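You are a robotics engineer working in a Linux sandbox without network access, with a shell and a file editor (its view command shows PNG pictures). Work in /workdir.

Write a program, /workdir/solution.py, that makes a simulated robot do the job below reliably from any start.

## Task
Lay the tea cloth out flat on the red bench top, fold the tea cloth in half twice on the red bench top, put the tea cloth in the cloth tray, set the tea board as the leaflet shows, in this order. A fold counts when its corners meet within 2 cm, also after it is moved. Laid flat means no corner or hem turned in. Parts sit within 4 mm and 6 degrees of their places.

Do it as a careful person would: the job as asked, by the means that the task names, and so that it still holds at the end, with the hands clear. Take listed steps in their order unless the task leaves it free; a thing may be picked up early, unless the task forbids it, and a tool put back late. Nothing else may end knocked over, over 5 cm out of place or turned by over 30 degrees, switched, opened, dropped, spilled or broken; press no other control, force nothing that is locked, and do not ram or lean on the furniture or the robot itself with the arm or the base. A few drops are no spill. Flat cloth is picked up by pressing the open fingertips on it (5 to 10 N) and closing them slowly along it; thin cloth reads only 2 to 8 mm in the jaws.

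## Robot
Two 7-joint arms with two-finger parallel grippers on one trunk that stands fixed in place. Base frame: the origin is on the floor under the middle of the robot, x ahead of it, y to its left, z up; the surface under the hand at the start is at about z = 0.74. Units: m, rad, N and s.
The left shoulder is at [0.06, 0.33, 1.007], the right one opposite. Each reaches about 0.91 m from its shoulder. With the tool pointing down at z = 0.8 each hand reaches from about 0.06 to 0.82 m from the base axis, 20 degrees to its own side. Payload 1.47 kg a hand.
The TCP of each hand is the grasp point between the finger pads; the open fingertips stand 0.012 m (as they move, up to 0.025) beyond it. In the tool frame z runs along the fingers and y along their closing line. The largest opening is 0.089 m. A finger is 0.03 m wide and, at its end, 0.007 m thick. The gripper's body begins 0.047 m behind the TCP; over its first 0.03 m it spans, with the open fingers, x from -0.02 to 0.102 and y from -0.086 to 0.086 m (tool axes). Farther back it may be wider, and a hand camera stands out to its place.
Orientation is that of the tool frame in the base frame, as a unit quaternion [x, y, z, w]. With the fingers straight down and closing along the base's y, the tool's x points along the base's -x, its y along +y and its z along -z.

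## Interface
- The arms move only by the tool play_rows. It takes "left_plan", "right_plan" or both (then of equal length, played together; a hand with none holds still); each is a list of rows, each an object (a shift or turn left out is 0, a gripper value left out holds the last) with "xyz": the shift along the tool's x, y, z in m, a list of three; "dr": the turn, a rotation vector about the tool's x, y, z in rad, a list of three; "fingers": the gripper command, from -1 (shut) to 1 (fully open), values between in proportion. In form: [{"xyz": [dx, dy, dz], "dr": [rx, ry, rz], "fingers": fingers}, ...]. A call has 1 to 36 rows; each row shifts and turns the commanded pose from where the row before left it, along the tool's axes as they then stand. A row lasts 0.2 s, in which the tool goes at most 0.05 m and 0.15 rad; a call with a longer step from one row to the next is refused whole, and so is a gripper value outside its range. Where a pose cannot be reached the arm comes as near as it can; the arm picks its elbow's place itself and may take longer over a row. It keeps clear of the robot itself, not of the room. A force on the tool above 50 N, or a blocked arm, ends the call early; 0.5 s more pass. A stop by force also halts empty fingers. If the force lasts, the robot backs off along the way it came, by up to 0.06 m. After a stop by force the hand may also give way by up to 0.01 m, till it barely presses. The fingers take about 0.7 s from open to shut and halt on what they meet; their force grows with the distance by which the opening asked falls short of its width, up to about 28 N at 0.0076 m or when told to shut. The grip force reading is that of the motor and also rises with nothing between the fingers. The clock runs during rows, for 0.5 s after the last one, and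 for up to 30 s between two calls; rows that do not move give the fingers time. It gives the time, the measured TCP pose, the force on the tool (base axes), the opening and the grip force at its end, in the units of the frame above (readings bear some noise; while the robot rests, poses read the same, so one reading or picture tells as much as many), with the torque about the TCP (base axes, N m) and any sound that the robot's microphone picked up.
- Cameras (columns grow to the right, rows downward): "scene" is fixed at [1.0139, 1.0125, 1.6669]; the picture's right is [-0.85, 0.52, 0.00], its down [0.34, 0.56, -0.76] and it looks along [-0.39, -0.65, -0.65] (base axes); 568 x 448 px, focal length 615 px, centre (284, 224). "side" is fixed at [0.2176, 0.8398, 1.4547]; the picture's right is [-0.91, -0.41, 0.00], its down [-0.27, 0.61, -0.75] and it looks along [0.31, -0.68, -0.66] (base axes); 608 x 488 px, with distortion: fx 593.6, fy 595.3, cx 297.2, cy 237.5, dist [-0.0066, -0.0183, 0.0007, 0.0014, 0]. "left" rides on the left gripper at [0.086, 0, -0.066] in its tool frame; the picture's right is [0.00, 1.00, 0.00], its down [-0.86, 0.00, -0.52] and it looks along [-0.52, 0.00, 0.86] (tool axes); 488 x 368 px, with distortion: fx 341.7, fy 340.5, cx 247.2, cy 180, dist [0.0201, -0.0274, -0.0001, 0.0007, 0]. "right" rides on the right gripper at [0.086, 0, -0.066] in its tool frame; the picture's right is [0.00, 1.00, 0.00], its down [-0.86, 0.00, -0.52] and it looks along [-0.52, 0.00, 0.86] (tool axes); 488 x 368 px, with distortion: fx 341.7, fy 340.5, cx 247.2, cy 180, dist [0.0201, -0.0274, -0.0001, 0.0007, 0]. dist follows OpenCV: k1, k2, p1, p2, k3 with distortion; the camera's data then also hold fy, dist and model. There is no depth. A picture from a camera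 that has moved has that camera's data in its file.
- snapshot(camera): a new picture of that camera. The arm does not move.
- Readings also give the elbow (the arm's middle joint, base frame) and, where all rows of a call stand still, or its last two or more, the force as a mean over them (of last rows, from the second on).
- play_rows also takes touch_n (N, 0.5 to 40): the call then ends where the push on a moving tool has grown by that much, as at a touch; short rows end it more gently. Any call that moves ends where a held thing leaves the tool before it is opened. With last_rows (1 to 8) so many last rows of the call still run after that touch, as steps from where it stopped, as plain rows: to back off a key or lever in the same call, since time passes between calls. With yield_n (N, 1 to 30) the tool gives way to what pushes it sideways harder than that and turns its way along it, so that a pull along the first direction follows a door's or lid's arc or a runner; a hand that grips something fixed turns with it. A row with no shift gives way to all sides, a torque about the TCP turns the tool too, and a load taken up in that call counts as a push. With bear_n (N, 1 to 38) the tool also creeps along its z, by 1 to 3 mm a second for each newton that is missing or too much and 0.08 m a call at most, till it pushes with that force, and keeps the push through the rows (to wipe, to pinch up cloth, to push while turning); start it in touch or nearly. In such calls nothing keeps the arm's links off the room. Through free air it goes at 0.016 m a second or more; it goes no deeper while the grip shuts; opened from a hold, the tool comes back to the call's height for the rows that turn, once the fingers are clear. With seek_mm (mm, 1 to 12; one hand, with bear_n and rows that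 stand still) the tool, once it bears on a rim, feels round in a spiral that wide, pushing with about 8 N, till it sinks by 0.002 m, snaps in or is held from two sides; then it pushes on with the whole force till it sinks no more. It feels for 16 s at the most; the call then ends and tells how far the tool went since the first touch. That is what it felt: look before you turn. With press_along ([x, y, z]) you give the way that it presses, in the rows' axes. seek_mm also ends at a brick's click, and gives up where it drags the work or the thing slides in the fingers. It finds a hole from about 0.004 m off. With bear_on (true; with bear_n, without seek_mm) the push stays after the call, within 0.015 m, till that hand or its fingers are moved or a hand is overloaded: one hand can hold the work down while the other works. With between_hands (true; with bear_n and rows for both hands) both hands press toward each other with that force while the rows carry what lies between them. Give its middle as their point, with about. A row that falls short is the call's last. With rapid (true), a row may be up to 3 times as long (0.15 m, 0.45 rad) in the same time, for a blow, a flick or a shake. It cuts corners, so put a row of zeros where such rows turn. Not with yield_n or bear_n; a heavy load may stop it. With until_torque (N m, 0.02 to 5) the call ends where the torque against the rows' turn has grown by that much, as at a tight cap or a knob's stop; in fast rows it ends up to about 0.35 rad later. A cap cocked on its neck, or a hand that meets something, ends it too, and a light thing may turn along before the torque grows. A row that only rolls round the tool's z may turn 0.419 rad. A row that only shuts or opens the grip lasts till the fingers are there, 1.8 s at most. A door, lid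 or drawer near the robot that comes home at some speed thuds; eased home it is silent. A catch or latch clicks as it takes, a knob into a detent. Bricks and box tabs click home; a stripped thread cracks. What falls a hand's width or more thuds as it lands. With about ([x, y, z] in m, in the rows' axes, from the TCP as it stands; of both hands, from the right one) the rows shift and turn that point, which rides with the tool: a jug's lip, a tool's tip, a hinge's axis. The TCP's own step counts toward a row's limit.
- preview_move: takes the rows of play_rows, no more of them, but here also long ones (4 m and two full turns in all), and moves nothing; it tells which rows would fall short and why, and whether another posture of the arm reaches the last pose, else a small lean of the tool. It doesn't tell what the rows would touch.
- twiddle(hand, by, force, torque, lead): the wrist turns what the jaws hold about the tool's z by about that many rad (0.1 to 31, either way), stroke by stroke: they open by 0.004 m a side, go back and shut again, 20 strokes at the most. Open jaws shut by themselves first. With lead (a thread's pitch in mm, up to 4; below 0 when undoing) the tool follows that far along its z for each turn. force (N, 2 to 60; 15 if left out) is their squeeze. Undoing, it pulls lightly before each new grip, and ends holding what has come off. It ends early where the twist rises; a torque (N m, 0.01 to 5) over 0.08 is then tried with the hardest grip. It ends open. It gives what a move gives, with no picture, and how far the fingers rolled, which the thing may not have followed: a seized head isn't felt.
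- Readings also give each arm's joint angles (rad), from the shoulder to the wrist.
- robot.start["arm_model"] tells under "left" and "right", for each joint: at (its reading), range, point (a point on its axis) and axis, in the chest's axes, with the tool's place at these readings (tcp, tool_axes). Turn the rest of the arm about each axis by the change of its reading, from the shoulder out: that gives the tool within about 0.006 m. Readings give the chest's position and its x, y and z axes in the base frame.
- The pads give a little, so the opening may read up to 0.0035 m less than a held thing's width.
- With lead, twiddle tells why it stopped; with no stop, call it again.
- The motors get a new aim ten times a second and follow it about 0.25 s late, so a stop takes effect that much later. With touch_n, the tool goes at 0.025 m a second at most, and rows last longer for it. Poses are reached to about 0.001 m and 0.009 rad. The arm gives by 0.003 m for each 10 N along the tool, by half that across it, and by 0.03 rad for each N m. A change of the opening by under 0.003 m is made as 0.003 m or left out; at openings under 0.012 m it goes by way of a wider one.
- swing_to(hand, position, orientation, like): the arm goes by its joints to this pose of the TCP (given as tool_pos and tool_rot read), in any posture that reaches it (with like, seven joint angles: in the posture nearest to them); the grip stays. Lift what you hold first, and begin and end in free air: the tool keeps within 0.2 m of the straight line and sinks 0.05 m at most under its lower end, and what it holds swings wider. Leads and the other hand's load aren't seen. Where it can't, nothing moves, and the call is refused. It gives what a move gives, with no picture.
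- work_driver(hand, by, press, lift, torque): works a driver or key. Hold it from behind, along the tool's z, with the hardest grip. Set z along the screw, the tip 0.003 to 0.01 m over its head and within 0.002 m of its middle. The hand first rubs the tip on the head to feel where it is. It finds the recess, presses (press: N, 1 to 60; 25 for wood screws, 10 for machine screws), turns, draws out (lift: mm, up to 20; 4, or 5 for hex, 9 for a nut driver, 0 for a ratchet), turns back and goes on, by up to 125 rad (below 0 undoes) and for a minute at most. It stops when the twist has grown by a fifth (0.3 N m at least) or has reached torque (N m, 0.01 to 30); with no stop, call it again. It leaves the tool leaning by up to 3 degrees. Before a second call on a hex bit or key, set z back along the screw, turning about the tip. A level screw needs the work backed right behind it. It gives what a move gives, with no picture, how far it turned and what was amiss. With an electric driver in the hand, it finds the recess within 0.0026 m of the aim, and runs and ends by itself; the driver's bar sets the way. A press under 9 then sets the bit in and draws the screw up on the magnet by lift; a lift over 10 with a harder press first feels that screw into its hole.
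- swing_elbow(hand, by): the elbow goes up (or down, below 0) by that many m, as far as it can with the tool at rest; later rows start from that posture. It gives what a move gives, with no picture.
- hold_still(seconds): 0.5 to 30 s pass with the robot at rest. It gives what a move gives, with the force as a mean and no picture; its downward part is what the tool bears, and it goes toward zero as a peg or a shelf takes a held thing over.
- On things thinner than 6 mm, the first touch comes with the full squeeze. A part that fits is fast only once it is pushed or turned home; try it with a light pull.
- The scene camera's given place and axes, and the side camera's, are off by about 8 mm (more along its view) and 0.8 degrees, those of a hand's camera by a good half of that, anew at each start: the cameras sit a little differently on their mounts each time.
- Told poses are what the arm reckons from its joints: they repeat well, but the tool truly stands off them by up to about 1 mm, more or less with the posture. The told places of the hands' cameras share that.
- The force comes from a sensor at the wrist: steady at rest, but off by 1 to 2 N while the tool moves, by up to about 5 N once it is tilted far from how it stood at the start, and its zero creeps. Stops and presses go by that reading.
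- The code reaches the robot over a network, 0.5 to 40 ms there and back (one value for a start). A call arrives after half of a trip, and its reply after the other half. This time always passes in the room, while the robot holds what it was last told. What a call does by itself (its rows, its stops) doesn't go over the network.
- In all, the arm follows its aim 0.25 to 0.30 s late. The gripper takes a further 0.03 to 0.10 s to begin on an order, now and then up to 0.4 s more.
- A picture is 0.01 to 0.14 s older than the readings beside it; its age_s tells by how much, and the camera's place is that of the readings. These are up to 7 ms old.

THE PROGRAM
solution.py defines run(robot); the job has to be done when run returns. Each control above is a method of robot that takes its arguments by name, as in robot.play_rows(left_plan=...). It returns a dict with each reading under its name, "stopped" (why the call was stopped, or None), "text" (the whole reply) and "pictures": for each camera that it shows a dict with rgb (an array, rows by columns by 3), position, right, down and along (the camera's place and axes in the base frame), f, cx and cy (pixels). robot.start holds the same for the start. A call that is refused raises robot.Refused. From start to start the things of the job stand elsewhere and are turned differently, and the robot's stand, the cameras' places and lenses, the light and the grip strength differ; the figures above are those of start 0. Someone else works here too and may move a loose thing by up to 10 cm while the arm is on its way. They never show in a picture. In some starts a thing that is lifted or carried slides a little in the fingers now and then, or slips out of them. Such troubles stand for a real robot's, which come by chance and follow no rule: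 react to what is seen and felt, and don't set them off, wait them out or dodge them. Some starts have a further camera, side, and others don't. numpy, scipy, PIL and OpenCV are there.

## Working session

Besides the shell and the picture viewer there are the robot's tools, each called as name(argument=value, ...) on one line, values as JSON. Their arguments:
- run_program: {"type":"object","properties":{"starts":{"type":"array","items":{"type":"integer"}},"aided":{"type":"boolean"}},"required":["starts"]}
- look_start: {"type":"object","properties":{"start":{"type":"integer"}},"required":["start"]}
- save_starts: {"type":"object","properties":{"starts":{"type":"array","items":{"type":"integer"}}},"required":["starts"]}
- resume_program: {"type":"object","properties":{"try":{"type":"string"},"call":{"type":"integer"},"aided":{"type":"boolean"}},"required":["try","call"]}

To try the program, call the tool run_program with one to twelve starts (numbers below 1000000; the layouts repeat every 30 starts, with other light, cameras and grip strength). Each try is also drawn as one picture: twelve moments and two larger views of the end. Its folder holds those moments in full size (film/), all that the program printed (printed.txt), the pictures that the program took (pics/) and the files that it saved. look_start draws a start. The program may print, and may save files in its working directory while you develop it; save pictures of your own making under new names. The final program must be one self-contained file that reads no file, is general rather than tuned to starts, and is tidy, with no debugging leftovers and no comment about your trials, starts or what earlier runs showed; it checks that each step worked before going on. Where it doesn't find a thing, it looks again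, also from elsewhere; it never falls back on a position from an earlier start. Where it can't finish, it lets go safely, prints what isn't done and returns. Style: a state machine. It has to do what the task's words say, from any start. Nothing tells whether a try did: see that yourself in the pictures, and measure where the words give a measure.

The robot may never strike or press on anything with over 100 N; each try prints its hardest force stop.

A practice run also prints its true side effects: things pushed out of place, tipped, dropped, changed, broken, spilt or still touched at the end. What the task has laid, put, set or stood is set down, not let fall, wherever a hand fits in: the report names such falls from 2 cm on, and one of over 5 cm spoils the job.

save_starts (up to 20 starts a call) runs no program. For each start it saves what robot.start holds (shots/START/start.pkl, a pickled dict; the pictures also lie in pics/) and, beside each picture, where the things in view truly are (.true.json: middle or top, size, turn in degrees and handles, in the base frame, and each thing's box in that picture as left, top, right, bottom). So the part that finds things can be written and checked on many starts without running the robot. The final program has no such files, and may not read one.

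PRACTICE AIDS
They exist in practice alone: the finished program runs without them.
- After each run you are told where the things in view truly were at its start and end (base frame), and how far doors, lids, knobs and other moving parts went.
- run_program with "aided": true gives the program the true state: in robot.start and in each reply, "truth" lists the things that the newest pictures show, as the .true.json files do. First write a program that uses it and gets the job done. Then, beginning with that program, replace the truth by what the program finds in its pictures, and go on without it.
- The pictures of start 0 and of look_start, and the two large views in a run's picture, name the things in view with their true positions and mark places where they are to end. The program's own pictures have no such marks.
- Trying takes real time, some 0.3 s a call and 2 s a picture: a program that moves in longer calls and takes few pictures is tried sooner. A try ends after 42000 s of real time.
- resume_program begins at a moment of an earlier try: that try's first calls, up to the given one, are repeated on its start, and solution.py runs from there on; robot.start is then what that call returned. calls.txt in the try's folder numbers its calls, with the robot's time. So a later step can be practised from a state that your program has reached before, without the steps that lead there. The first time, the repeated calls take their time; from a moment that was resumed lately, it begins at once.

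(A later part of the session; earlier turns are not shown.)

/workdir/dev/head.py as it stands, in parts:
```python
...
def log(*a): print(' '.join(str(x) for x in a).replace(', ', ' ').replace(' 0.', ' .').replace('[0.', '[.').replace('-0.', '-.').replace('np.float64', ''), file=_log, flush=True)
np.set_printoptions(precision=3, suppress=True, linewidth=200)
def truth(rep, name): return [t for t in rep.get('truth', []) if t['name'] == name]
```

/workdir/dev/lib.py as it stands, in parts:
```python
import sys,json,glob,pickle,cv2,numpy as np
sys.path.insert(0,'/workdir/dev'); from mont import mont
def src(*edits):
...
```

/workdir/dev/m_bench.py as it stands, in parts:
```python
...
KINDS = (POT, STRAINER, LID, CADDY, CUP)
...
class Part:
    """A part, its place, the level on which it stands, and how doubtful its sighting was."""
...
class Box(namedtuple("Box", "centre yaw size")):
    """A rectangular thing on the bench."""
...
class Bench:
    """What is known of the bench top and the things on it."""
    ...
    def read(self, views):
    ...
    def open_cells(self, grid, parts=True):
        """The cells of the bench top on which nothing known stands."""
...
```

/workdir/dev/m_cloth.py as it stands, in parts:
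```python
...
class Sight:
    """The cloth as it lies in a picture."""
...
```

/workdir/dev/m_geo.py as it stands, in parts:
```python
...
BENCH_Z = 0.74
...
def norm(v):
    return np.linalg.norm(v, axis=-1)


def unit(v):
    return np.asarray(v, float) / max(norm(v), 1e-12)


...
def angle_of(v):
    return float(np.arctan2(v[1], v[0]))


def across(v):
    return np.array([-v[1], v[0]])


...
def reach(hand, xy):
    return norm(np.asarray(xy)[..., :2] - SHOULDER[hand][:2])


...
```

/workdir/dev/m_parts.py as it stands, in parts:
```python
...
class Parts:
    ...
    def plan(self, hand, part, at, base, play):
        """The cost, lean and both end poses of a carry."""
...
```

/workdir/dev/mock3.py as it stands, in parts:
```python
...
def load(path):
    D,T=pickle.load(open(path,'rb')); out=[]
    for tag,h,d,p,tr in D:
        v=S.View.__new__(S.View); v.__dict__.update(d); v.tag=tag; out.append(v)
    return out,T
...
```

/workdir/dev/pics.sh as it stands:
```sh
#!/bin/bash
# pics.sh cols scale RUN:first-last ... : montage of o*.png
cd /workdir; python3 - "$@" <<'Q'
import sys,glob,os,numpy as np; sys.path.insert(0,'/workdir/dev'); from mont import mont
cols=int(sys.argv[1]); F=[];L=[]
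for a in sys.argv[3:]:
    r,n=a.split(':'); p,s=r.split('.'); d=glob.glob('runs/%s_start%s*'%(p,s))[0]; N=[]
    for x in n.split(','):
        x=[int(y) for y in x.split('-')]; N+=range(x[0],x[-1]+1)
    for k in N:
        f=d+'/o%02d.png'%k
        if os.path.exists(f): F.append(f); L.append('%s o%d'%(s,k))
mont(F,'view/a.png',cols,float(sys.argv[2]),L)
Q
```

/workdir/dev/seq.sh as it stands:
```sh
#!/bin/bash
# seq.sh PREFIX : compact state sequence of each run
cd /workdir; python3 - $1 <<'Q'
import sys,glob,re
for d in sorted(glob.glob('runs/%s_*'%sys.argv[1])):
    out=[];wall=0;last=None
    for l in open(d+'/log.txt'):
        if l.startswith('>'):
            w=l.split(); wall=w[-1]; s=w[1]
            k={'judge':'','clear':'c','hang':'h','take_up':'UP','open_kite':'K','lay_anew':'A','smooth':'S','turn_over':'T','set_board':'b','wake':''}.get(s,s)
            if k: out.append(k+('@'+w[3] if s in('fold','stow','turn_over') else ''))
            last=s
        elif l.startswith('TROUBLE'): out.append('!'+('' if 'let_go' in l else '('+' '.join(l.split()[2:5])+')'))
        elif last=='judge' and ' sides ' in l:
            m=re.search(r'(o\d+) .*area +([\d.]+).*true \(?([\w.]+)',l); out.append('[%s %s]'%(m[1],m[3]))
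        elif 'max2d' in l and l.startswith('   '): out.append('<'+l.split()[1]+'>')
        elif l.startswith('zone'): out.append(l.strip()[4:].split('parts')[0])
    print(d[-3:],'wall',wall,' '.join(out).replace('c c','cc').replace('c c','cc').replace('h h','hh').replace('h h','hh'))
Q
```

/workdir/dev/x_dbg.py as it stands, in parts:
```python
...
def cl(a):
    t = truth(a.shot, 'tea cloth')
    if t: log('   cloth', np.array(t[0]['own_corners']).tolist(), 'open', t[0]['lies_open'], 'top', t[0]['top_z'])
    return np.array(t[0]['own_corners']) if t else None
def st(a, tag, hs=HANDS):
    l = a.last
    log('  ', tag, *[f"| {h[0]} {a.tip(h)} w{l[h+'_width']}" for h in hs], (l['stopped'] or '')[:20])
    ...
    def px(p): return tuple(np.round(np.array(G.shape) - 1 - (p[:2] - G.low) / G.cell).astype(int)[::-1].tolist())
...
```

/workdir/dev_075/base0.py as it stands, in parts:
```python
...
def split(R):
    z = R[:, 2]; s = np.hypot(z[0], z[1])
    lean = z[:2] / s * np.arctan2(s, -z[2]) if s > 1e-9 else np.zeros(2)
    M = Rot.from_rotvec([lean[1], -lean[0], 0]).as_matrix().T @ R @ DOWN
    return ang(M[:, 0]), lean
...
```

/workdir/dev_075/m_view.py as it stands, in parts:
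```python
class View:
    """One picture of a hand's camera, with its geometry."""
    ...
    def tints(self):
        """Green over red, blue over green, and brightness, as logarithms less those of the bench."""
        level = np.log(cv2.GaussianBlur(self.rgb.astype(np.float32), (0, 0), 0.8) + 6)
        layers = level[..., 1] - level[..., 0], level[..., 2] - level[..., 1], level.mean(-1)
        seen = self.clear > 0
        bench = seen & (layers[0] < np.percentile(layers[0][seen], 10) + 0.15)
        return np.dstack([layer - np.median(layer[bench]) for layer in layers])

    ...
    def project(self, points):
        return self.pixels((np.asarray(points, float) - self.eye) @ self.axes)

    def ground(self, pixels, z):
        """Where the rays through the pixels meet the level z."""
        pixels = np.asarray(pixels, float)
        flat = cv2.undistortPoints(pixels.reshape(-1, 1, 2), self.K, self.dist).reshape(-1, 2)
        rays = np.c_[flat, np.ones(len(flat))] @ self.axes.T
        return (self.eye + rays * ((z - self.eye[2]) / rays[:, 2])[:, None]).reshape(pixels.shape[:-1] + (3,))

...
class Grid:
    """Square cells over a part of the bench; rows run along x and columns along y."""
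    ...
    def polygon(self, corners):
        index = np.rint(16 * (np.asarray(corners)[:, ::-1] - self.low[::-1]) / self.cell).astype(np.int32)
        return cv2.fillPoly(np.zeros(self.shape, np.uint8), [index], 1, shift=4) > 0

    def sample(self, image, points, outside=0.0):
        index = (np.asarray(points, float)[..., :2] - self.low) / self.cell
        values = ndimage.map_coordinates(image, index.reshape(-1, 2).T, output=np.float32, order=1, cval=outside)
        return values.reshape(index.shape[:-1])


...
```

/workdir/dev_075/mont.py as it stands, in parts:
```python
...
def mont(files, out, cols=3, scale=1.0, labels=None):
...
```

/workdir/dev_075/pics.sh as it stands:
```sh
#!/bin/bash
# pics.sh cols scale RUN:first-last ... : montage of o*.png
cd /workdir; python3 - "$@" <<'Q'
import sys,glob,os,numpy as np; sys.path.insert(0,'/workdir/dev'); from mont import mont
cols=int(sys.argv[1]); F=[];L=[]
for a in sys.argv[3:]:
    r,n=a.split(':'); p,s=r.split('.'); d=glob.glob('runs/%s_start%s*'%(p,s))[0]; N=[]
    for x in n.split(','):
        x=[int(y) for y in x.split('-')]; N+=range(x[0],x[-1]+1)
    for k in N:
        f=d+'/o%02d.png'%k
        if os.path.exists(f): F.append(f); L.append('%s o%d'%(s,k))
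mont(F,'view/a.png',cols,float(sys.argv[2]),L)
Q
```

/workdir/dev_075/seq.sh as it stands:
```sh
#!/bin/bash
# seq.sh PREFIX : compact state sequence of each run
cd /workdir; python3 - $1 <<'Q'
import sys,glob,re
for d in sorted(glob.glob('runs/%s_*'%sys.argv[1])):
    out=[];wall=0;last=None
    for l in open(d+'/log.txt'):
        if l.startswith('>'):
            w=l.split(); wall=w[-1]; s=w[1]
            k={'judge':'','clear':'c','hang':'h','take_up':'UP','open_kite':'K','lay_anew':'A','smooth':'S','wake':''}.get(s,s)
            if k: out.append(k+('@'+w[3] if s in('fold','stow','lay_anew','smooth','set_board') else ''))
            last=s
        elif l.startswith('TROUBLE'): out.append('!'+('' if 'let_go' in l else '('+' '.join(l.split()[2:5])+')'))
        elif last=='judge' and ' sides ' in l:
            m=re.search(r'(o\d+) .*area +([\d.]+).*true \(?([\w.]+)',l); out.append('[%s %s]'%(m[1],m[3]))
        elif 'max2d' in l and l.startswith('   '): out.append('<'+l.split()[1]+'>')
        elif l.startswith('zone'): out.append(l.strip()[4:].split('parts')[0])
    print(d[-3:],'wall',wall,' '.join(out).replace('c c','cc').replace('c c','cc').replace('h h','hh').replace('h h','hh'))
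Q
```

resume_program(try="076_start224", call=430, aided=true)

```text
start 224: the program ran to its end; ended at 818 s after 22 calls; force stops 0; side effects: none; picture: runs/081_start224/film.png
truly, at the start (base frame, m): tea cloth middle [0.569, 0.057, 0.759], its own corners [[0.524, 0.139, 0.746], [0.523, 0.045, 0.741], [0.541, -0.043, 0.741], [0.64, 0.071, 0.742]], 22% lying open; red bench top top [0.675, 0.08, 0.74], turned -90.0 degrees; tray top [0.577, 0.357, 0.745], turned -85.0 degrees; tea board middle [0.371, 0.356, 0.751], turned -89.0 degrees; brewing pot middle [0.425, -0.395, 0.771], turned 86.0 degrees; leaf caddy middle [0.507, -0.144, 0.772], turned 62.0 degrees; tasting cup middle [0.363, -0.001, 0.759], turned 176.0 degrees; tasting cup middle [0.504, -0.27, 0.759], turned -63.0 degrees; tasting cup middle [0.403, -0.206, 0.759], turned -165.0 degrees; tasting cup middle [0.58, -0.346, 0.759], turned -46.0 degrees; tea strainer middle [0.677, -0.164, 0.762], turned 114.0 degrees; pot lid middle [0.378, -0.302, 0.755], turned 66.0 degrees; cloth tray middle [0.577, 0.357, 0.749], turned -85.0 degrees
truly, at the end (base frame, m): tea cloth middle [0.586, 0.371, 0.75], its own corners [[0.505, 0.435, 0.755], [0.509, 0.422, 0.752], [0.524, 0.445, 0.746], [0.513, 0.439, 0.746]], 26% lying open; red bench top top [0.675, 0.08, 0.74], turned -90.0 degrees; tray top [0.578, 0.352, 0.745], turned -85.0 degrees; tea board middle [0.371, 0.356, 0.751], turned -89.0 degrees; brewing pot middle [0.425, -0.395, 0.771], turned 86.0 degrees; leaf caddy middle [0.679, -0.34, 0.772], turned 38.0 degrees; tasting cup middle [0.36, 0.559, 0.759], turned -100.0 degrees; tasting cup middle [0.52, -0.42, 0.759], turned -83.0 degrees; tasting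 cup middle [0.339, -0.44, 0.759], turned 156.0 degrees; tasting cup middle [0.58, -0.346, 0.759], turned -46.0 degrees; tea strainer middle [0.618, -0.26, 0.762], turned 85.0 degrees; pot lid middle [0.419, -0.499, 0.755], turned 35.0 degrees; cloth tray middle [0.578, 0.352, 0.749], turned -85.0 degrees
```

resume_program(try="076_start223", call=417, aided=true)

```text
start 223: the program ran to its end; ended at 816 s after 21 calls; force stops 0; side effects: none; picture: runs/082_start223/film.png
truly, at the start (base frame, m): tea cloth middle [0.564, 0.229, 0.761], its own corners [[0.541, 0.318, 0.745], [0.512, 0.222, 0.741], [0.513, 0.144, 0.741], [0.665, 0.235, 0.741]], 24% lying open; red bench top top [0.675, 0.18, 0.74], turned -90.0 degrees; tray top [0.665, 0.487, 0.745], turned -110.0 degrees; tea board middle [0.383, 0.517, 0.751], turned -97.0 degrees; brewing pot middle [0.597, -0.224, 0.771], turned 108.0 degrees; leaf caddy middle [0.502, -0.236, 0.772], turned 156.0 degrees; tasting cup middle [0.384, -0.251, 0.759], turned 108.0 degrees; tasting cup middle [0.385, 0.134, 0.759], turned 40.0 degrees; tasting cup middle [0.623, -0.047, 0.759], turned 145.0 degrees; tasting cup middle [0.391, -0.031, 0.759], turned -81.0 degrees; tea strainer middle [0.49, -0.115, 0.762], turned 145.0 degrees; pot lid middle [0.386, -0.117, 0.755], turned 97.0 degrees; leaflet middle [0.825, -0.027, 0.873], turned -103.0 degrees; cloth tray middle [0.665, 0.487, 0.749], turned -110.0 degrees
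truly, at the end (base frame, m): tea cloth middle [0.666, 0.501, 0.749], its own corners [[0.627, 0.594, 0.754], [0.617, 0.576, 0.751], [0.626, 0.593, 0.746], [0.628, 0.596, 0.752]], 26% lying open; red bench top top [0.675, 0.18, 0.74], turned -90.0 degrees; tray top [0.665, 0.487, 0.745], turned -110.0 degrees; tea board middle [0.383, 0.517, 0.751], turned -97.0 degrees; brewing pot middle [0.597, -0.224, 0.771], turned 108.0 degrees; leaf caddy middle [0.5, -0.34, 0.772], turned 144.0 degrees; tasting cup middle [0.38, -0.339, 0.759], turned 92.0 degrees; tasting cup middle [0.501, 0.7, 0.759], turned 111.0 degrees; tasting cup middle [0.621, -0.32, 0.759], turned 117.0 degrees; tasting cup middle [0.401, 0.721, 0.759], turned 15.0 degrees; tea strainer middle [0.579, -0.4, 0.762], turned 110.0 degrees; pot lid middle [0.382, 0.299, 0.755], turned 146.0 degrees; cloth tray middle [0.665, 0.487, 0.749], turned -110.0 degrees
```

```bash
cd /workdir; for d in runs/079_* runs/08[0-2]_*; do echo == $d; grep -v "ELBOW\|^restored\|^>\|^variant\|o1 sides\|^\[\|end |" $d/log.txt | cut -c1-130; done; dev/pics.sh 4 0.8 079.224:2 080.223:2 081.224:2 082.223:2
```

```text
== runs/079_start224
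{'v': ('lips' .043 .1 .13 0)}
      max2d 8 max3d 11 [[-3 3 9] [-1 -5 9] [4 -1 1] [-1 2 1]] top .758
   down | l [.476 .086 .744] w0.0507 stopped in row 9 (le
   shut | l [.453 .085 .743] w0.0031 
   held | l [.45  .085 .759] w0.0031 
stow yaw -1.54 turn .06 trail [-.996 -.087]
over tray max2d 15 max3d 17 [[-1 6 15] [-3 -6 13] [1 -7 6] [3 8 6]] top .781
  o2 sides [149 168 148 147] area .272 cuts [ 6 10  2  2] dent 2 true (0.26 array([10 12  8 15]) array([17 16]))
      max2d 15 max3d 17 [[-1 6 15] [-3 -6 13] [1 -8 6] [3 7 6]] top .764
== runs/080_start223
{'v': ('lips' .043 .1 .13 0)}
      max2d 20 max3d 20 [[-1 4 8] [-1 -13 5] [2 7 2] [-2 4 7]] top .761
   down | l [.472 .114 .743] w0.0508 stopped in row 9 (le
   shut | l [.451 .112 .745] w0.0086 
   held | l [.446 .112 .759] w0.0068 
stow yaw -1.48 turn -.42 trail [-.946  .326]
over tray max2d 20 max3d 20 [[4 6 14] [-2 -13 11] [-2 -1 6] [2 6 12]] top .784
  o2 sides [156 143 146 142] area .253 cuts [7 2 5 2] dent 4 true (0.26 array([ 3 20 12 10]) array([12 19]))
      max2d 19 max3d 20 [[4 6 14] [-3 -12 11] [-2 -1 6] [2 6 12]] top .764
== runs/081_start224
{'v': ('spine' .04 .1 .13 0)}
      max2d 8 max3d 11 [[-3 3 9] [-1 -5 9] [4 -1 1] [-1 2 1]] top .758
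   down | l [.423 .025 .743] w0.0484 stopped in row 9 (le
   shut | l [.422 .047 .743] w0.0039 
   held | l [.421 .05  .759] w0.0036 
stow yaw 3.19 turn .04 trail [-.087  .996]
over tray max2d 27 max3d 28 [[-8 -1 15] [-4 -13 13] [11 10 6] [0 3 6]] top .784
  o2 sides [162 152 144 146] area .265 cuts [ 7  5  4 -1] dent 2 true (0.26 array([13 14 28 13]) array([23 18]))
      max2d 27 max3d 28 [[-8 0 15] [-4 -13 12] [11 10 6] [0 4 6]] top .769
straighten left [ .059 -.18  -.607]
== runs/082_start223
{'v': ('spine' .04 .1 .13 0)}
      max2d 20 max3d 20 [[-1 4 8] [-1 -13 5] [2 7 2] [-2 4 7]] top .761
   down | l [.424 .054 .743] w0.0475 stopped in row 9 (le
   shut | l [.423 .077 .743] w0.0108 
   held | l [.422 .079 .759] w0.0108 
stow yaw 3.23 turn -.42 trail [.326 .946]
over tray max2d 23 max3d 23 [[3 5 14] [-8 -14 11] [1 3 6] [3 6 12]] top .771
  o2 sides [153 148 145 146] area .256 cuts [5 3 3 6] dent 2 true (0.26 array([ 3 21 20  7]) array([ 8 23]))
      max2d 23 max3d 23 [[2 4 14] [-8 -14 11] [1 3 6] [3 6 12]] top .767
```

View /workdir/view/a.png

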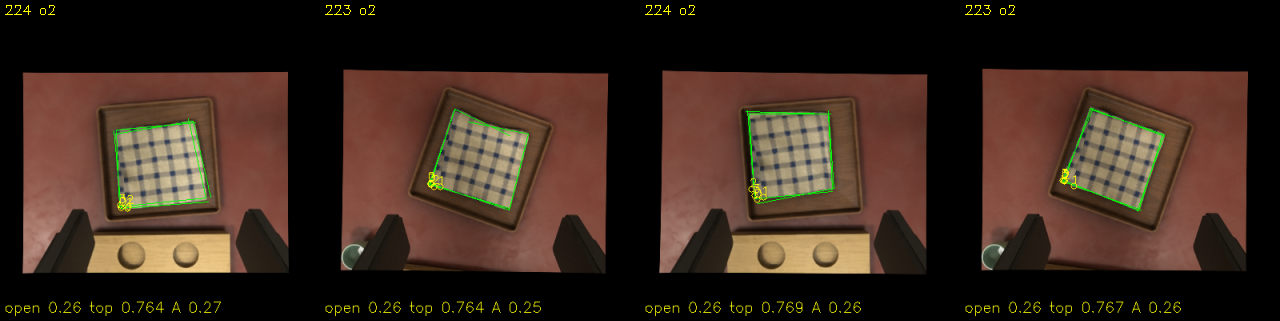

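```bash
cd /workdir; for s in 217 220 223 224; do echo == $s; awk '/^> fold/{p=1} /^> (stow|judge)/{p=0} p' runs/076_start$s/log.txt | grep "max2d\|side |\|chord\|loose" | cut -c1-170 | head -8; done
```

```text
== 217
loose [[ .347 -.174]
raised max2d 294 max3d 294 [[-7 146 11] [4 -144 5] [7 -148 4] [-5 146 8]] top .83
   side | r [ .431 -.149  .762] w0.0028 
loose [[ .359 -.182]
chord .06696574196553026 depth .0322106937621485 length .2940037097736877
      max2d 12 max3d 12 [[-1 -4 5] [1 7 3] [-1 3 5] [0 -5 3]] top .764
== 220
loose [[ .341 -.146]
raised max2d 298 max3d 298 [[-10 150 1] [-13 145 3] [11 -147 5] [13 -147 4]] top .829
   side | r [ .425 -.119  .762] w0.0024 
loose [[ .363 -.145]
chord .058583224324331 depth .02217297819856502 length .2868375577303946
      max2d 15 max3d 22 [[4 6 1] [3 5 4] [-4 -3 15] [-4 -7 17]] top .761
== 223
loose [[ .339 -.117]
raised max2d 300 max3d 300 [[10 -149 4] [13 -146 1] [-8 150 1] [-13 144 13]] top .829
   side | r [ .423 -.089  .762] w0.0025 
loose [[ .349 -.106]
chord .06909447683256548 depth .013513658225174294 length .27671114694008875
      max2d 20 max3d 20 [[-1 4 8] [-1 -13 5] [2 7 2] [-2 4 7]] top .761
loose [[ .339 -.116]
raised max2d 298 max3d 298 [[-10 150 3] [-11 146 3] [9 -148 3] [12 -148 1]] top .829
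== 224
loose [[ .339 -.148]
raised max2d 300 max3d 300 [[5 -148 1] [11 -149 1] [-6 147 1] [-10 150 1]] top .829
   side | r [ .423 -.122  .762] w0.0095 
loose [[ .354 -.159]
chord .06558550096248905 depth .03509401832164083 length .2992513694278729
      max2d 8 max3d 11 [[-3 3 9] [-1 -5 9] [4 -1 1] [-1 2 1]] top .758
```

```bash
cd /workdir; cat > /tmp/t.py <<'Q'
import sys; sys.path.insert(0,'/workdir/dev'); from lib import *
exec(src())
I=[];L=[]
for s,n in ((217,13),(220,12),(223,11),(224,11)):
    f=glob.glob('runs/076_start%d/corner_bench*.pkl'%s)[0]
    out,quad,C=pickle.load(open(f,'rb'))
    for d,t in out[:3]:
        v=View.__new__(View); v.__dict__.update(d); C=np.array([x for x in t if x['name']=='tea cloth'][0]['own_corners'])
        c=v.project(C.mean(0)).astype(int); x0,y0=max(c[0]-70,0),max(c[1]-70,0)
        im=cv2.resize(v.rgb[y0:y0+120,x0:x0+140,::-1],None,fx=2.4,fy=2.4,interpolation=cv2.INTER_CUBIC)
        for k,p in enumerate((v.project(C)-[x0,y0]+.5)*2.4): cv2.circle(im,tuple(p.astype(int).tolist()),2,(0,255,0),-1); cv2.putText(im,str(k),tuple((p+3).astype(int).tolist()),0,.4,(0,255,0),1)
        I.append(im);L.append(str(s))
    while len(I)%3: I.append(np.zeros((10,10,3),np.uint8)); L.append('')
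mont(I,'view/a.png',3,1,L)
Q
python3 /tmp/t.py
```

```text
(no output)
```

View /workdir/view/a.png

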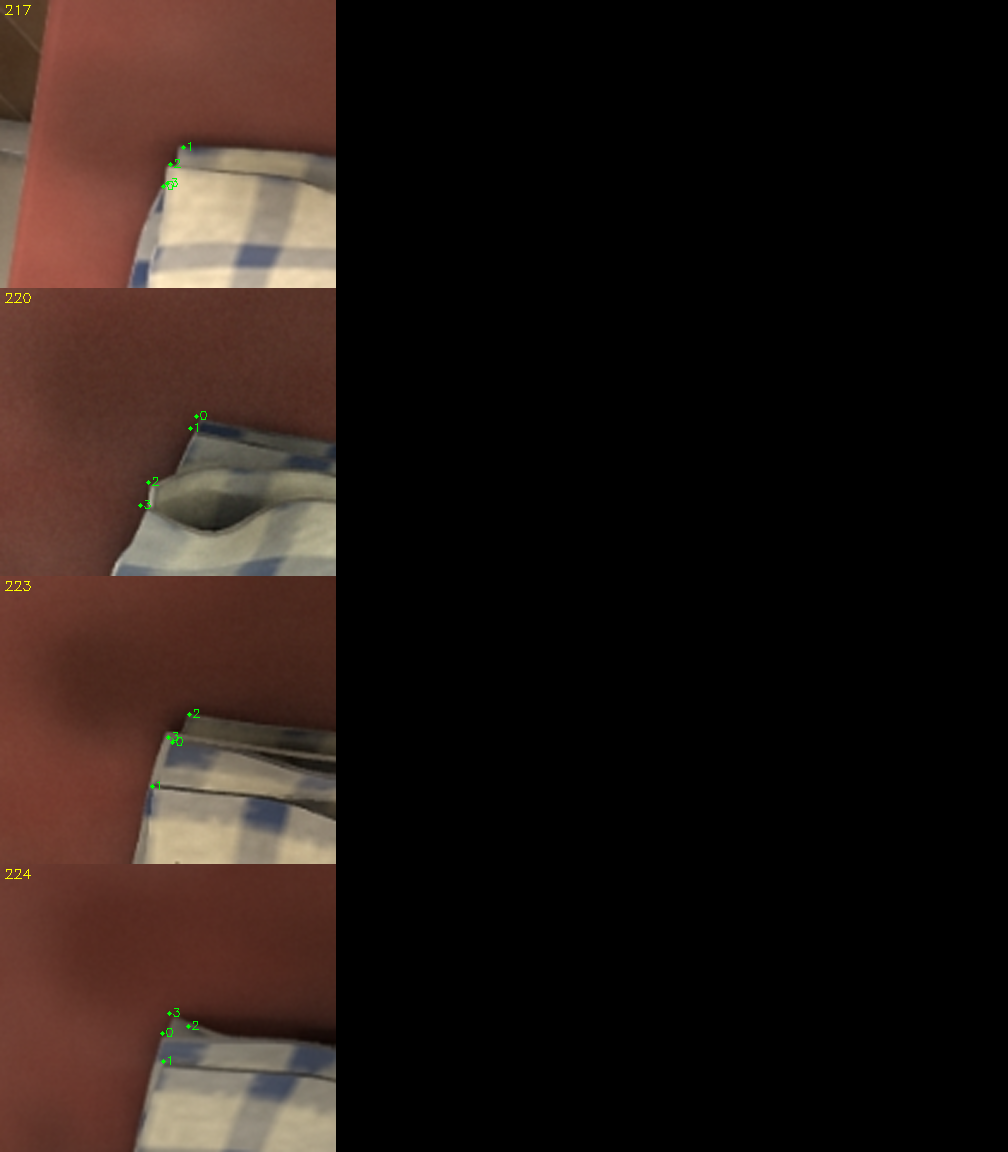

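```bash
cd /workdir; dev/seq.sh 076 | cut -c1-420; grep -h "^kite\|^tip" runs/076_start222/log.txt | cut -c1-100 | head -30; dev/pics.sh 6 0.58 076.222:1-12 076.230:1-12
```

```text
214 wall 962  [ .48  -.135] near .22 far .735  cccccc !(pot is not) survey c !(pot is not) survey c !(pot is not) survey c !(pot is not) survey c !(pot is not) survey c !(pot is not) survey c !(pot is not) survey c !(pot is not) survey c !(pot is not) survey c !(pot is not) survey c !(pot is not) survey c !(pot is not) survey c !(pot is not) survey c !(pot is not) survey c !(pot is not) survey c !(pot is not) survey 
216 wall 3487  [ .575 -.02 ] near .375 far .825  ccccccc [o1 0.26] UP hh K K [o5 0.86] S [o6 0.94] S [o7 0.95] S [o8 0.94] T@341 [o9 0.61] UP hhh K K K [o15 0.29] A [o16 0.31] A [o17 0.31] A [o18 0.28] UP hhhh
217 wall 3516  [ .52  -.025] near .32 far .775  ccccccc [o1 0.22] UP hh K K [o5 0.41] A [o6 0.51] A [o7 0.8] S [o8 0.91] S [o9 0.99] fold@350 <12> stow@395 <12> judge_tray <13> UP hh K [o18 0.77] A !(arms have no) [o19 0.77] A !(arms have no) [o20 0.77] A !(arms have no) [o21 0.77] UP hh K K !(corner of the) [o25 0.39] UP hhh
218 wall 4034  [ .48  -.015] near .225 far .72  ccccc [o1 0.21] UP hhhhhh K [o4 0.65] A [o5 0.86] S [o6 0.91] S [o7 0.96] S [o8 0.99] fold@454 !(short side was) [o13 0.29] UP hhhhhhhhhhhh
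219 wall 1979  [ .53  -.055] near .33 far .755  ccccccc [o1 0.2] UP hh K K [o5 0.86] S [o6 0.94] S [o7 0.98] S [o8 0.95] S [o9 0.95] A [o10 0.91] S [o11 0.96] S [o12 0.95] S [o13 0.96] S [o14 0.96] A [o15 0.94] S [o16 0.94] S [o17 0.94] S
220 wall 1992  [.48  .005] near .225 far .705  c !(right hand fell) survey c !(right hand fell) survey cc !(grip on the) survey ccccccc [o1 0.28] UP hh K [o4 0.6] A [o5 0.81] S [o6 0.93] S [o7 0.97] S [o8 0.99] fold@531 <15> stow@579 <15> judge_tray <14> survey !(left hand fell) survey b b b b
222 wall 3962  [.48 .02] near .275 far .695  cccccccc [o1 0.28] UP hh K K K K K K !(cloth does not) [o11 0.32] UP h !(tip of the) [o12 0.31] UP hh K K K !(corner of the) [o18 0.36] UP hh K K K K K K !(cloth does not) [o26 0.46] UP hhh
223 wall 2863  [.48  .035] near .275 far .705  cccccccc [o1 0.24] UP hh K [o4 0.84] A [o5 0.9] S [o6 0.93] S [o7 0.98] fold@369 <20> stow@417 <20> judge_tray UP hh K [o16 0.8] A [o17 0.94] S [o18 0.97] S [o19 0.91] S [o20 0.98] fold@657 <11> stow@712
224 wall 3320  [.48 .  ] near .275 far .75  ccccccc [o1 0.22] UP hhh K [o4 0.77] A [o5 0.88] S [o6 0.96] S [o7 0.99] fold@382 <8> stow@430 <8> !(pinchholds no) survey c [o13 0.24] <8> stow@484 <8> judge_tray <9> UP hhhhhhhh K
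226 wall 766  [ .52 -.04] near .32 far .785  cc !(pot is not) survey c !(pot is not) survey c !(pot is not) survey c !(pot is not) survey c !(pot is not) survey c !(pot is not) survey c !(pot is not) survey c !(pot is not) survey c !(pot is not) survey c !(pot is not) survey c !(pot is not) survey c !(pot is not) survey c !(pot is not) survey c !(pot is not) survey c !(pot is not) survey c !(pot is not) survey c !(po
227 wall 2989  [.525 .   ] near .325 far .76  ccccc [o1 0.25] UP hh K K !(left hand fell) [o4 0.21] UP hh K [o7 0.67] A [o8 0.85] S [o9 0.76] A [o10 0.88] S [o11 0.95] S [o12 0.98] fold@460 !(folds are not) [o17 0.29] UP hh K K [o22 0.67] A [o23 0.91] S
230 wall 3502  [.52 .  ] near .32 far .725  cccccccc [o1 0.24] UP hh K K K [o8 0.47] A [o9 0.61] A !(arms have no) [o10 0.61] A !(arms have no) [o11 0.61] UP hh K K K K K K !(cloth does not) [o19 0.34] UP hh K K K !(move was stopped:) [o23 0.34] UP hh K K !(corner of the) [o27 0.29] UP h
tip [-.032  .012 -.231] err [ .001 -.004  .004] depths [.041 .142 .19  .235]
tip [ .012  .056 -.331] err [-.007 -.003  .006] depths [-.041  .194  .216  .337]
kite 0 [.18 .064]
kite 3.141592653589793 [.052000000000000005 .156]
kite 1.5707963267948966 [.042 .068]
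kite 0 [.108 .06]
kite 3.141592653589793 [.05 .148]
tip [ .02   .032 -.242] err [-.01   .001  .006] depths [.072 .107 .119 .248]
tip [ .048 -.056 -.337] err [-.001 -.004  .005] depths [-.017  .204  .22   .342]
kite 0 [.042 .108]
kite 3.141592653589793 [.058 .10400000000000001]
tip [-.092 -.028 -.181] err [.    .003 .005] depths [.083 .086 .112 .186]
tip [ .032 -.076 -.329] err [.005 .001 .004] depths [.019 .191 .242 .333]
kite 0 [.032 .028]
kite 3.141592653589793 [.032 .06]
kite 1.5707963267948966 [.032 .03]
kite 0 [.032 .028]
kite 3.141592653589793 [.028 .1]
tip [ .02  -.008 -.211] err [ .003 -.006  .007] depths [.055 .056 .155 .218]
tip [ .012 -.032 -.295] err [-.006 -.002  .005] depths [-.009  .151  .187  .3  ]
```

View /workdir/view/a.png

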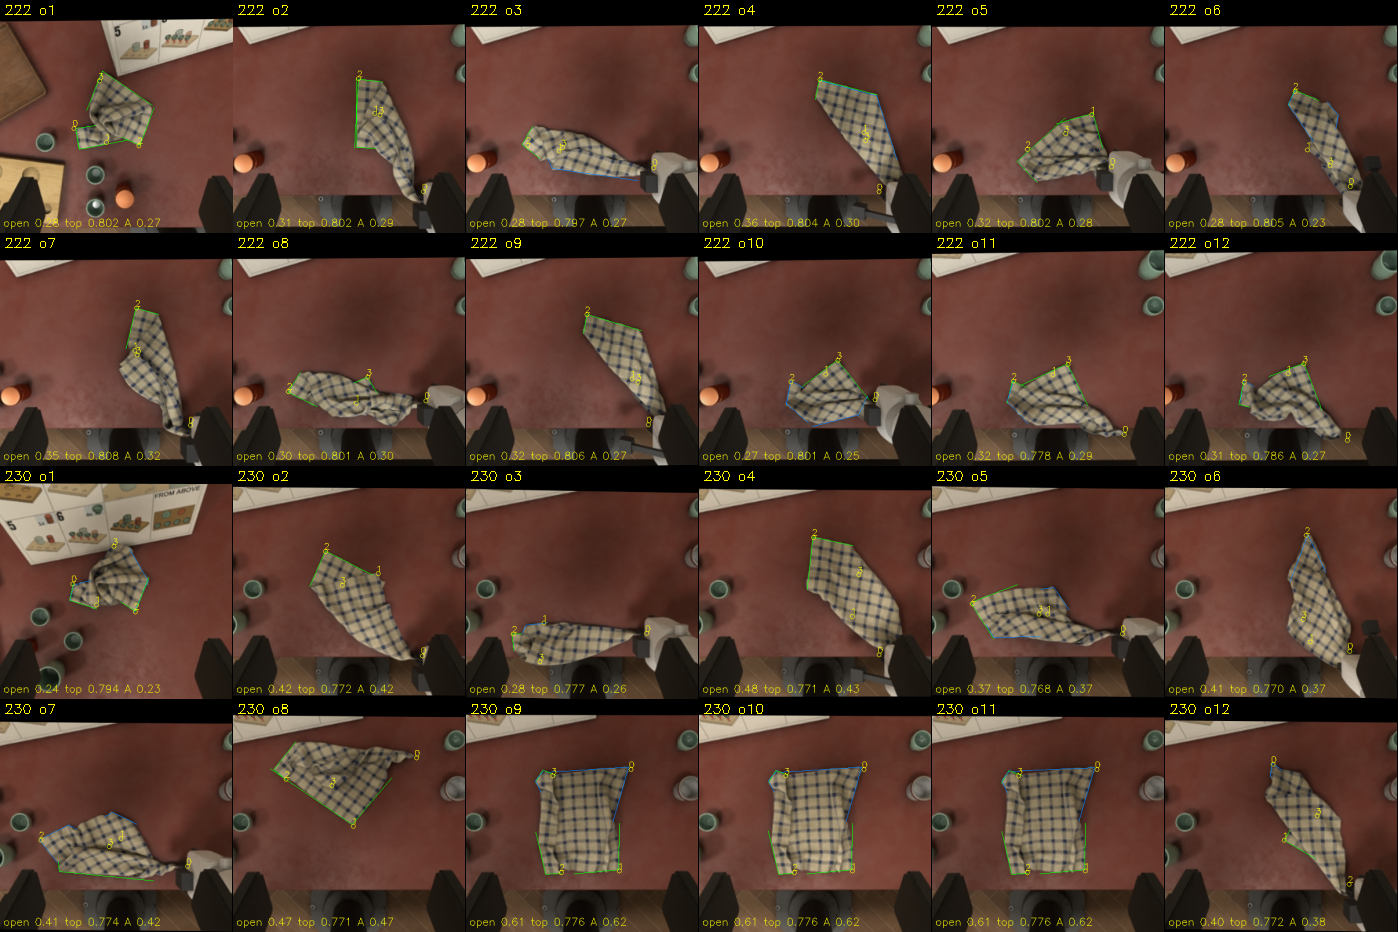

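```bash
cd /workdir; cat > /tmp/t.py <<'Q'
import sys; sys.path.insert(0,'/workdir/dev'); from lib import *
exec(src())
I=[];L=[];seen=set()
for f in sorted(glob.glob('runs/07[4-6]_*/sight01.pkl')):
    s=int(f.split('start')[1].split('/')[0].split('_')[0])
    d,low,t=pickle.load(open(f,'rb'))
    if not t or s%30 in seen: continue
    seen.add(s%30)
    v=View.__new__(View); v.__dict__.update(d); C=np.array(t[0]['own_corners']); c=np.array(t[0]['centre'][:2])
    G=Grid(c-.125,c+.125,.0011); im=v.plan(G,BENCH_Z+.005)[0][::-1,::-1,::-1].copy()
    for k,q in enumerate(C):
        q2=v.ground(v.project(q),BENCH_Z+.005); px=tuple(np.round(np.array(G.shape)-1-(q2[:2]-G.low)/G.cell).astype(int)[::-1].tolist())
        cv2.circle(im,px,3,(0,255,0),1); cv2.putText(im,'%d:%d'%(k,1000*(q[2]-.74)),(px[0]+4,px[1]-3),0,.4,(0,255,0),1)
    I.append(im); L.append(f[5:8]+' %d'%s)
print(len(I)); mont(I[:24],'view/a.png',6,1,L)
Q
python3 /tmp/t.py
```

```text
22
```

View /workdir/view/a.png

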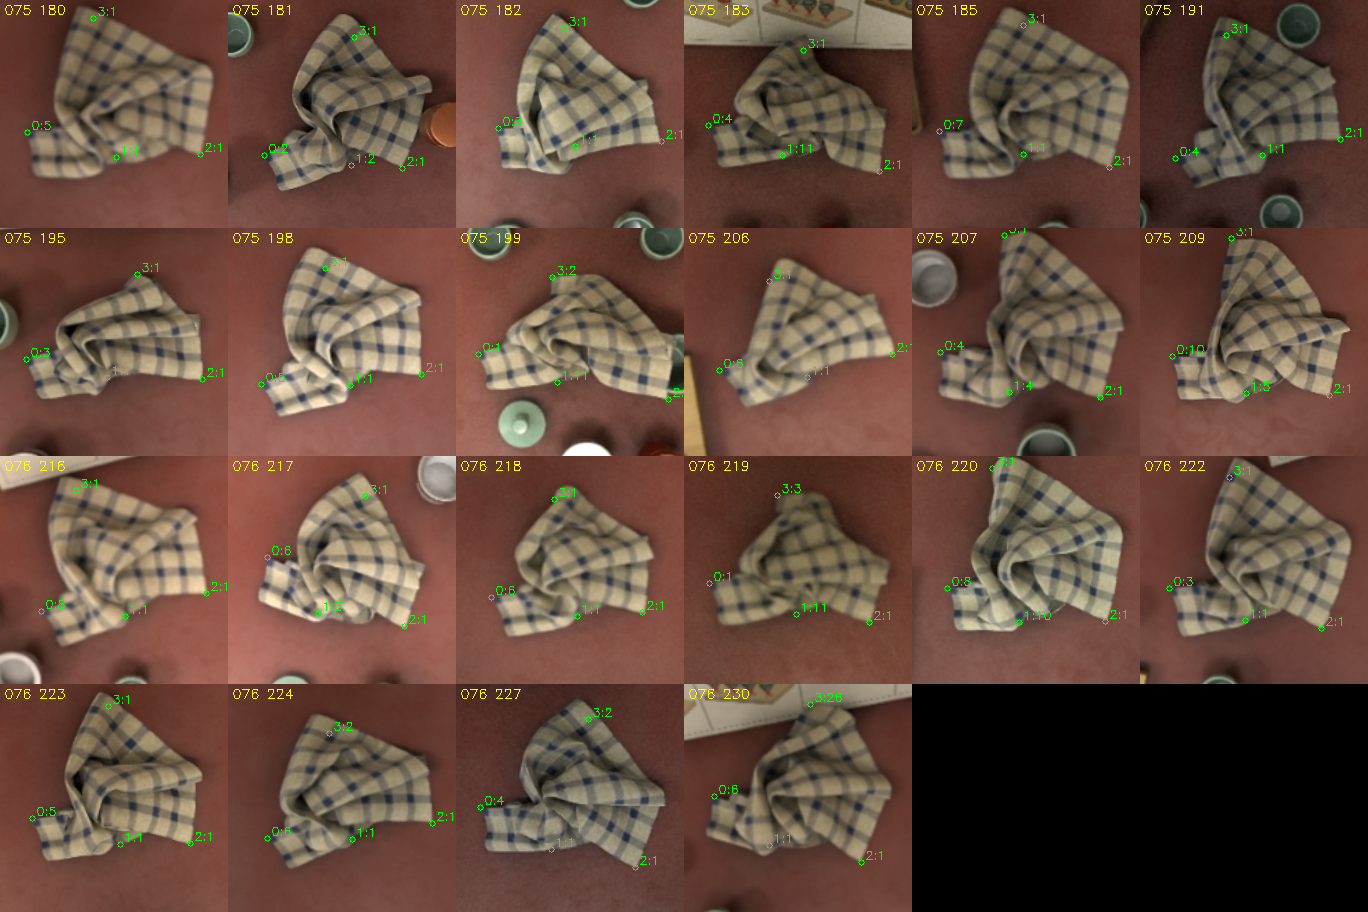

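```bash
cd /workdir; cat > /tmp/t.py <<'Q'
import sys; sys.path.insert(0,'/workdir/dev'); from lib import *
exec(src())
for s in range(30):
    T=json.load(open('shots/%d/pics/000_scene.true.json'%s)); T=T if isinstance(T,list) else [v for v in T.values() if isinstance(v,list)][0]
    t=[x for x in T if x['name']=='tea cloth'][0]; C=np.array(t['own_corners'])[:,:2]; c=np.array(t['centre'][:2])
    print(s,c,'R2 %.2f L3 %.2f d %.2f ang %.0f'%(reach('right',C[2]),reach('left',C[3]),norm(C[2]-C[3]),np.degrees(angle_of(C[3]-C[2]))),end=' | ' if s%2==0 else '\n')
Q
python3 /tmp/t.py; ls runs/07[4-6]_*/sight*.pkl | wc -l
```

```text
0 [0.613 0.03 ] R2 0.57 L3 0.71 d 0.19 ang 38 | 1 [0.559 0.227] R2 0.66 L3 0.60 d 0.15 ang 20
2 [0.424 0.334] R2 0.65 L3 0.46 d 0.17 ang 41 | 3 [0.581 0.277] R2 0.69 L3 0.59 d 0.16 ang 32
4 [ 0.512 -0.081] R2 0.42 L3 0.71 d 0.17 ang 5 | 5 [0.573 0.291] R2 0.70 L3 0.61 d 0.19 ang 30
6 [0.676 0.258] R2 0.76 L3 0.70 d 0.18 ang 52 | 7 [0.622 0.405] R2 0.83 L3 0.65 d 0.15 ang 17
8 [0.501 0.036] R2 0.49 L3 0.59 d 0.16 ang 38 | 9 [ 0.506 -0.036] R2 0.44 L3 0.63 d 0.17 ang 36
10 [0.414 0.09 ] R2 0.45 L3 0.51 d 0.21 ang 36 | 11 [0.628 0.248] R2 0.72 L3 0.66 d 0.17 ang 48
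12 [0.553 0.324] R2 0.72 L3 0.60 d 0.20 ang 31 | 13 [0.564 0.229] R2 0.66 L3 0.61 d 0.18 ang 31
14 [0.569 0.057] R2 0.56 L3 0.64 d 0.15 ang 49 | 15 [0.482 0.211] R2 0.58 L3 0.52 d 0.14 ang 32
16 [0.597 0.28 ] R2 0.70 L3 0.65 d 0.21 ang 28 | 17 [ 0.639 -0.038] R2 0.55 L3 0.77 d 0.17 ang 18
18 [ 0.653 -0.095] R2 0.58 L3 0.79 d 0.16 ang 42 | 19 [0.513 0.277] R2 0.64 L3 0.53 d 0.18 ang 42
20 [0.641 0.176] R2 0.67 L3 0.70 d 0.18 ang 18 | 21 [0.551 0.237] R2 0.64 L3 0.60 d 0.19 ang 32
22 [0.526 0.188] R2 0.60 L3 0.55 d 0.15 ang 34 | 23 [0.511 0.334] R2 0.72 L3 0.56 d 0.17 ang 21
24 [0.564 0.074] R2 0.57 L3 0.63 d 0.13 ang 0 | 25 [0.535 0.108] R2 0.56 L3 0.58 d 0.19 ang 56
26 [0.506 0.021] R2 0.50 L3 0.58 d 0.16 ang 59 | 27 [0.516 0.282] R2 0.66 L3 0.57 d 0.21 ang 31
28 [0.562 0.1  ] R2 0.57 L3 0.65 d 0.19 ang 17 | 29 [ 0.496 -0.135] R2 0.39 L3 0.71 d 0.21 ang 32
479
```

```bash
cd /workdir; cat > dev/hems.py <<'Q'
import sys,re; sys.path.insert(0,'/workdir/dev'); from lib import *
exec(src())
def judge_sights(pat='runs/07[4-6]_*'):
    for d in sorted(glob.glob(pat)):
        last=None; st=sorted(glob.glob(d+'/state*.pkl'),key=lambda f:float(f.split('state')[-1][:-4]))
        if not os.path.exists(d+'/log.txt') or len(st)<2: continue
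        B=pickle.load(open(st[-1],'rb'))[4]
        for l in open(d+'/log.txt'):
            if l.startswith('>'): last=l.split()[1]
            m=re.match(r'\s+o(\d+) sides',l)
            if m and last=='judge' and os.path.exists(d+'/sight%02d.pkl'%int(m[1])): yield d,int(m[1]),B
def load(d,k,B):
    D,low,t=pickle.load(open(d+'/sight%02d.pkl'%k,'rb'))
    v=View.__new__(View); v.__dict__.update(D); G=Grid(low,low+.6,.0015)
    b=Bench(None); b.__dict__.update({k:(Box(*x[1:]) if isinstance(x,tuple) and x[0]=='Box' else x) for k,x in B.items()})
    b.loose=[Part([k for k in KINDS if k.name==x[1]][0],*x[2:]) for x in B['loose']]
    return v,G,Sight(v,G,b.open_cells(G),.002),(t[0] if t else None)
Q
cat > /tmp/t.py <<'Q'
exec(open('/workdir/dev/hems.py').read())
rows=[];seen=set()
for d,k,B in judge_sights():
    v,G,s,t=load(d,k,B)
    if not t or t['lies_open']>.8: continue
    C=np.array(t['own_corners'])[:,:2]; key=C.round(3).tobytes()
    if key in seen: continue
    seen.add(key)
    light=v.plan(G,BENCH_Z+.004,v.tints()[...,2])[0]; gx,gy=np.gradient(cv2.GaussianBlur(light,(0,0),1.0)); g=gx+1j*gy
    inside=ndimage.binary_erosion(G.polygon(s.edge),iterations=3)
    w=np.minimum(abs(g),.08)*inside; grain=ndimage.gaussian_filter(w*np.exp(4j*np.angle(g)),6)/(ndimage.gaussian_filter(w,6)+1e-4)
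    E=s.edge; n=len(E); T=np.roll(E,-4,0)-np.roll(E,4,0); T=T[:,0]+1j*T[:,1]
    al=((G.sample(grain.real,E)+1j*G.sample(grain.imag,E))*np.exp(-4j*np.angle(T))).real
    idx=[np.argmin(norm(E-c.at)) for c in s.corners]
    for a,p in zip(idx,s.corners):
        for b,q in zip(idx,s.corners):
            m=(b-a)%n; L=m*.002; D=norm(p.at-q.at)
            if a==b or L>.36 or D<.11: continue
            I=(a+np.arange(m+1))%n; P=E[I]; H=cv2.convexHull((P*1000).astype(np.float32))
            conc=max(cv2.pointPolygonTest(H,(float(x*1000),float(y*1000)),True) for x,y in P)/1000
            off=(P-p.at)@across(unit(q.at-p.at))
            i,j=np.argmin(norm(C-p.at)),np.argmin(norm(C-q.at)); e=max(norm(C[i]-p.at),norm(C[j]-q.at))
            ok=(i-j)%2==1 and e<.04
            rows.append((d[5:8]+d[-3:]+':%d'%k,k==1,ok,t['lies_open'],[L,D,conc,off.max(),-off.min(),al[I].mean(),min(p.skew,q.skew),max(p.skew,q.skew),min(p.hems[0].length,.15)+min(q.hems[1].length,.15),min(p.hems[1].length,.15)+min(q.hems[0].length,.15),al[(a-np.arange(4,22))%n].mean()+al[(b+np.arange(4,22))%n].mean()]))
pickle.dump(rows,open('/tmp/rows.pkl','wb')); print(len(seen),len(rows))
Q
python3 /tmp/t.py; cat > /tmp/u.py <<'Q'
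import pickle,numpy as np
from scipy import optimize
np.set_printoptions(precision=2,suppress=True,linewidth=170)
R=pickle.load(open('/tmp/rows.pkl','rb')); X=np.array([r[4] for r in R]); y=np.array([r[2] for r in R]); ids=np.array([r[0] for r in R]); first=np.array([r[1] for r in R])
N='L D conc in out align skmin skmax along other alignother'.split()
def fit(use):
    Z=X[:,use]; m,s=Z.mean(0),Z.std(0); Zn=np.c_[(Z-m)/s,np.ones(len(Z))]
    w=optimize.minimize(lambda w:np.logaddexp(0,-(2*y-1)*(Zn@w)).sum()+.5*(w[:-1]**2).sum(),np.zeros(Zn.shape[1])).x; sc=Zn@w
    out=[]
    for f in (True,False):
        I=[np.flatnonzero(ids==i) for i in sorted(set(ids[first==f]))]; B=[i[np.argmax(sc[i])] for i in I]
        out.append('%d/%d/%d'%(sum(y[B]),sum(y[i].any() for i in I),len(I)))
        out.append(' '.join('>%.1f:%d/%d'%(t,sum(y[b] for b in B if sc[b]>t),sum(sc[b]>t for b in B)) for t in (-1,0)))
    print([N[u] for u in use],w[:-1]/s,round(w[-1]-(w[:-1]*m/s).sum(),2),*out,sep='\n   ')
fit(list(range(11))); fit([0,1,2,3,6,7,8,9]); fit([1,2,3,5,6,7]);fit([1,2,3,6,7])
Q
python3 /tmp/u.py
```

```text
85 445
['L', 'D', 'conc', 'in', 'out', 'align', 'skmin', 'skmax', 'along', 'other', 'alignother']
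   [  -1.37   14.6  -100.01   58.82   -5.11    2.93   -3.7    -0.5    -3.76   -2.6    -0.65]
   -1.47
   7/17/20
   >-1.0:7/20 >0.0:3/7
   34/45/58
   >-1.0:33/54 >0.0:29/42
['L', 'D', 'conc', 'in', 'skmin', 'skmax', 'along', 'other']
   [  -4.5    18.05 -108.38   63.02   -3.69   -0.31   -3.41   -2.37]
   -1.64
   5/17/20
   >-1.0:5/20 >0.0:3/8
   33/45/58
   >-1.0:32/54 >0.0:28/42
['D', 'conc', 'in', 'align', 'skmin', 'skmax']
   [ 11.57 -88.35  73.47   1.79  -3.27  -0.11]
   -2.79
   8/17/20
   >-1.0:8/20 >0.0:3/7
   36/45/58
   >-1.0:34/54 >0.0:30/41
['D', 'conc', 'in', 'skmin', 'skmax']
   [ 12.06 -94.8   72.43  -3.37  -0.1 ]
   -2.74
   7/17/20
   >-1.0:7/20 >0.0:3/7
   36/45/58
   >-1.0:34/54 >0.0:30/41
```

```bash
cd /workdir; cat > /tmp/t2.py <<'Q'
exec(open('/workdir/dev/hems.py').read())
I=[];L=[]
for d,k,B in judge_sights():
    if k!=1: continue
    v,G,s,t=load(d,k,B)
    if not t: continue
    c=s.centre; G=Grid(c-.13,c+.13,.0011); im=v.plan(G,BENCH_Z+.002)[0][::-1,::-1,::-1].copy()
    px=lambda p: tuple(np.round(np.array(G.shape)-1-(p[:2]-G.low)/G.cell).astype(int)[::-1].tolist())
    cv2.polylines(im,[np.array([px(p) for p in s.edge])],True,(255,255,0),1)
    for q in s.corners:
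        for e,l in q.hems: cv2.line(im,px(q.at),px(q.at+e*l),(0,255,0),1)
        cv2.circle(im,px(q.at),3,(0,255,0),-1); cv2.putText(im,'%d'%(100*q.skew),px(q.at+(c-q.at)*.25+[0,.01]),0,.45,(0,255,255),1)
    I.append(im); L.append(d[-3:])
mont(I[:18],'view/a.png',6,1,L)
Q
python3 /tmp/t2.py
```

```text
(no output)
```

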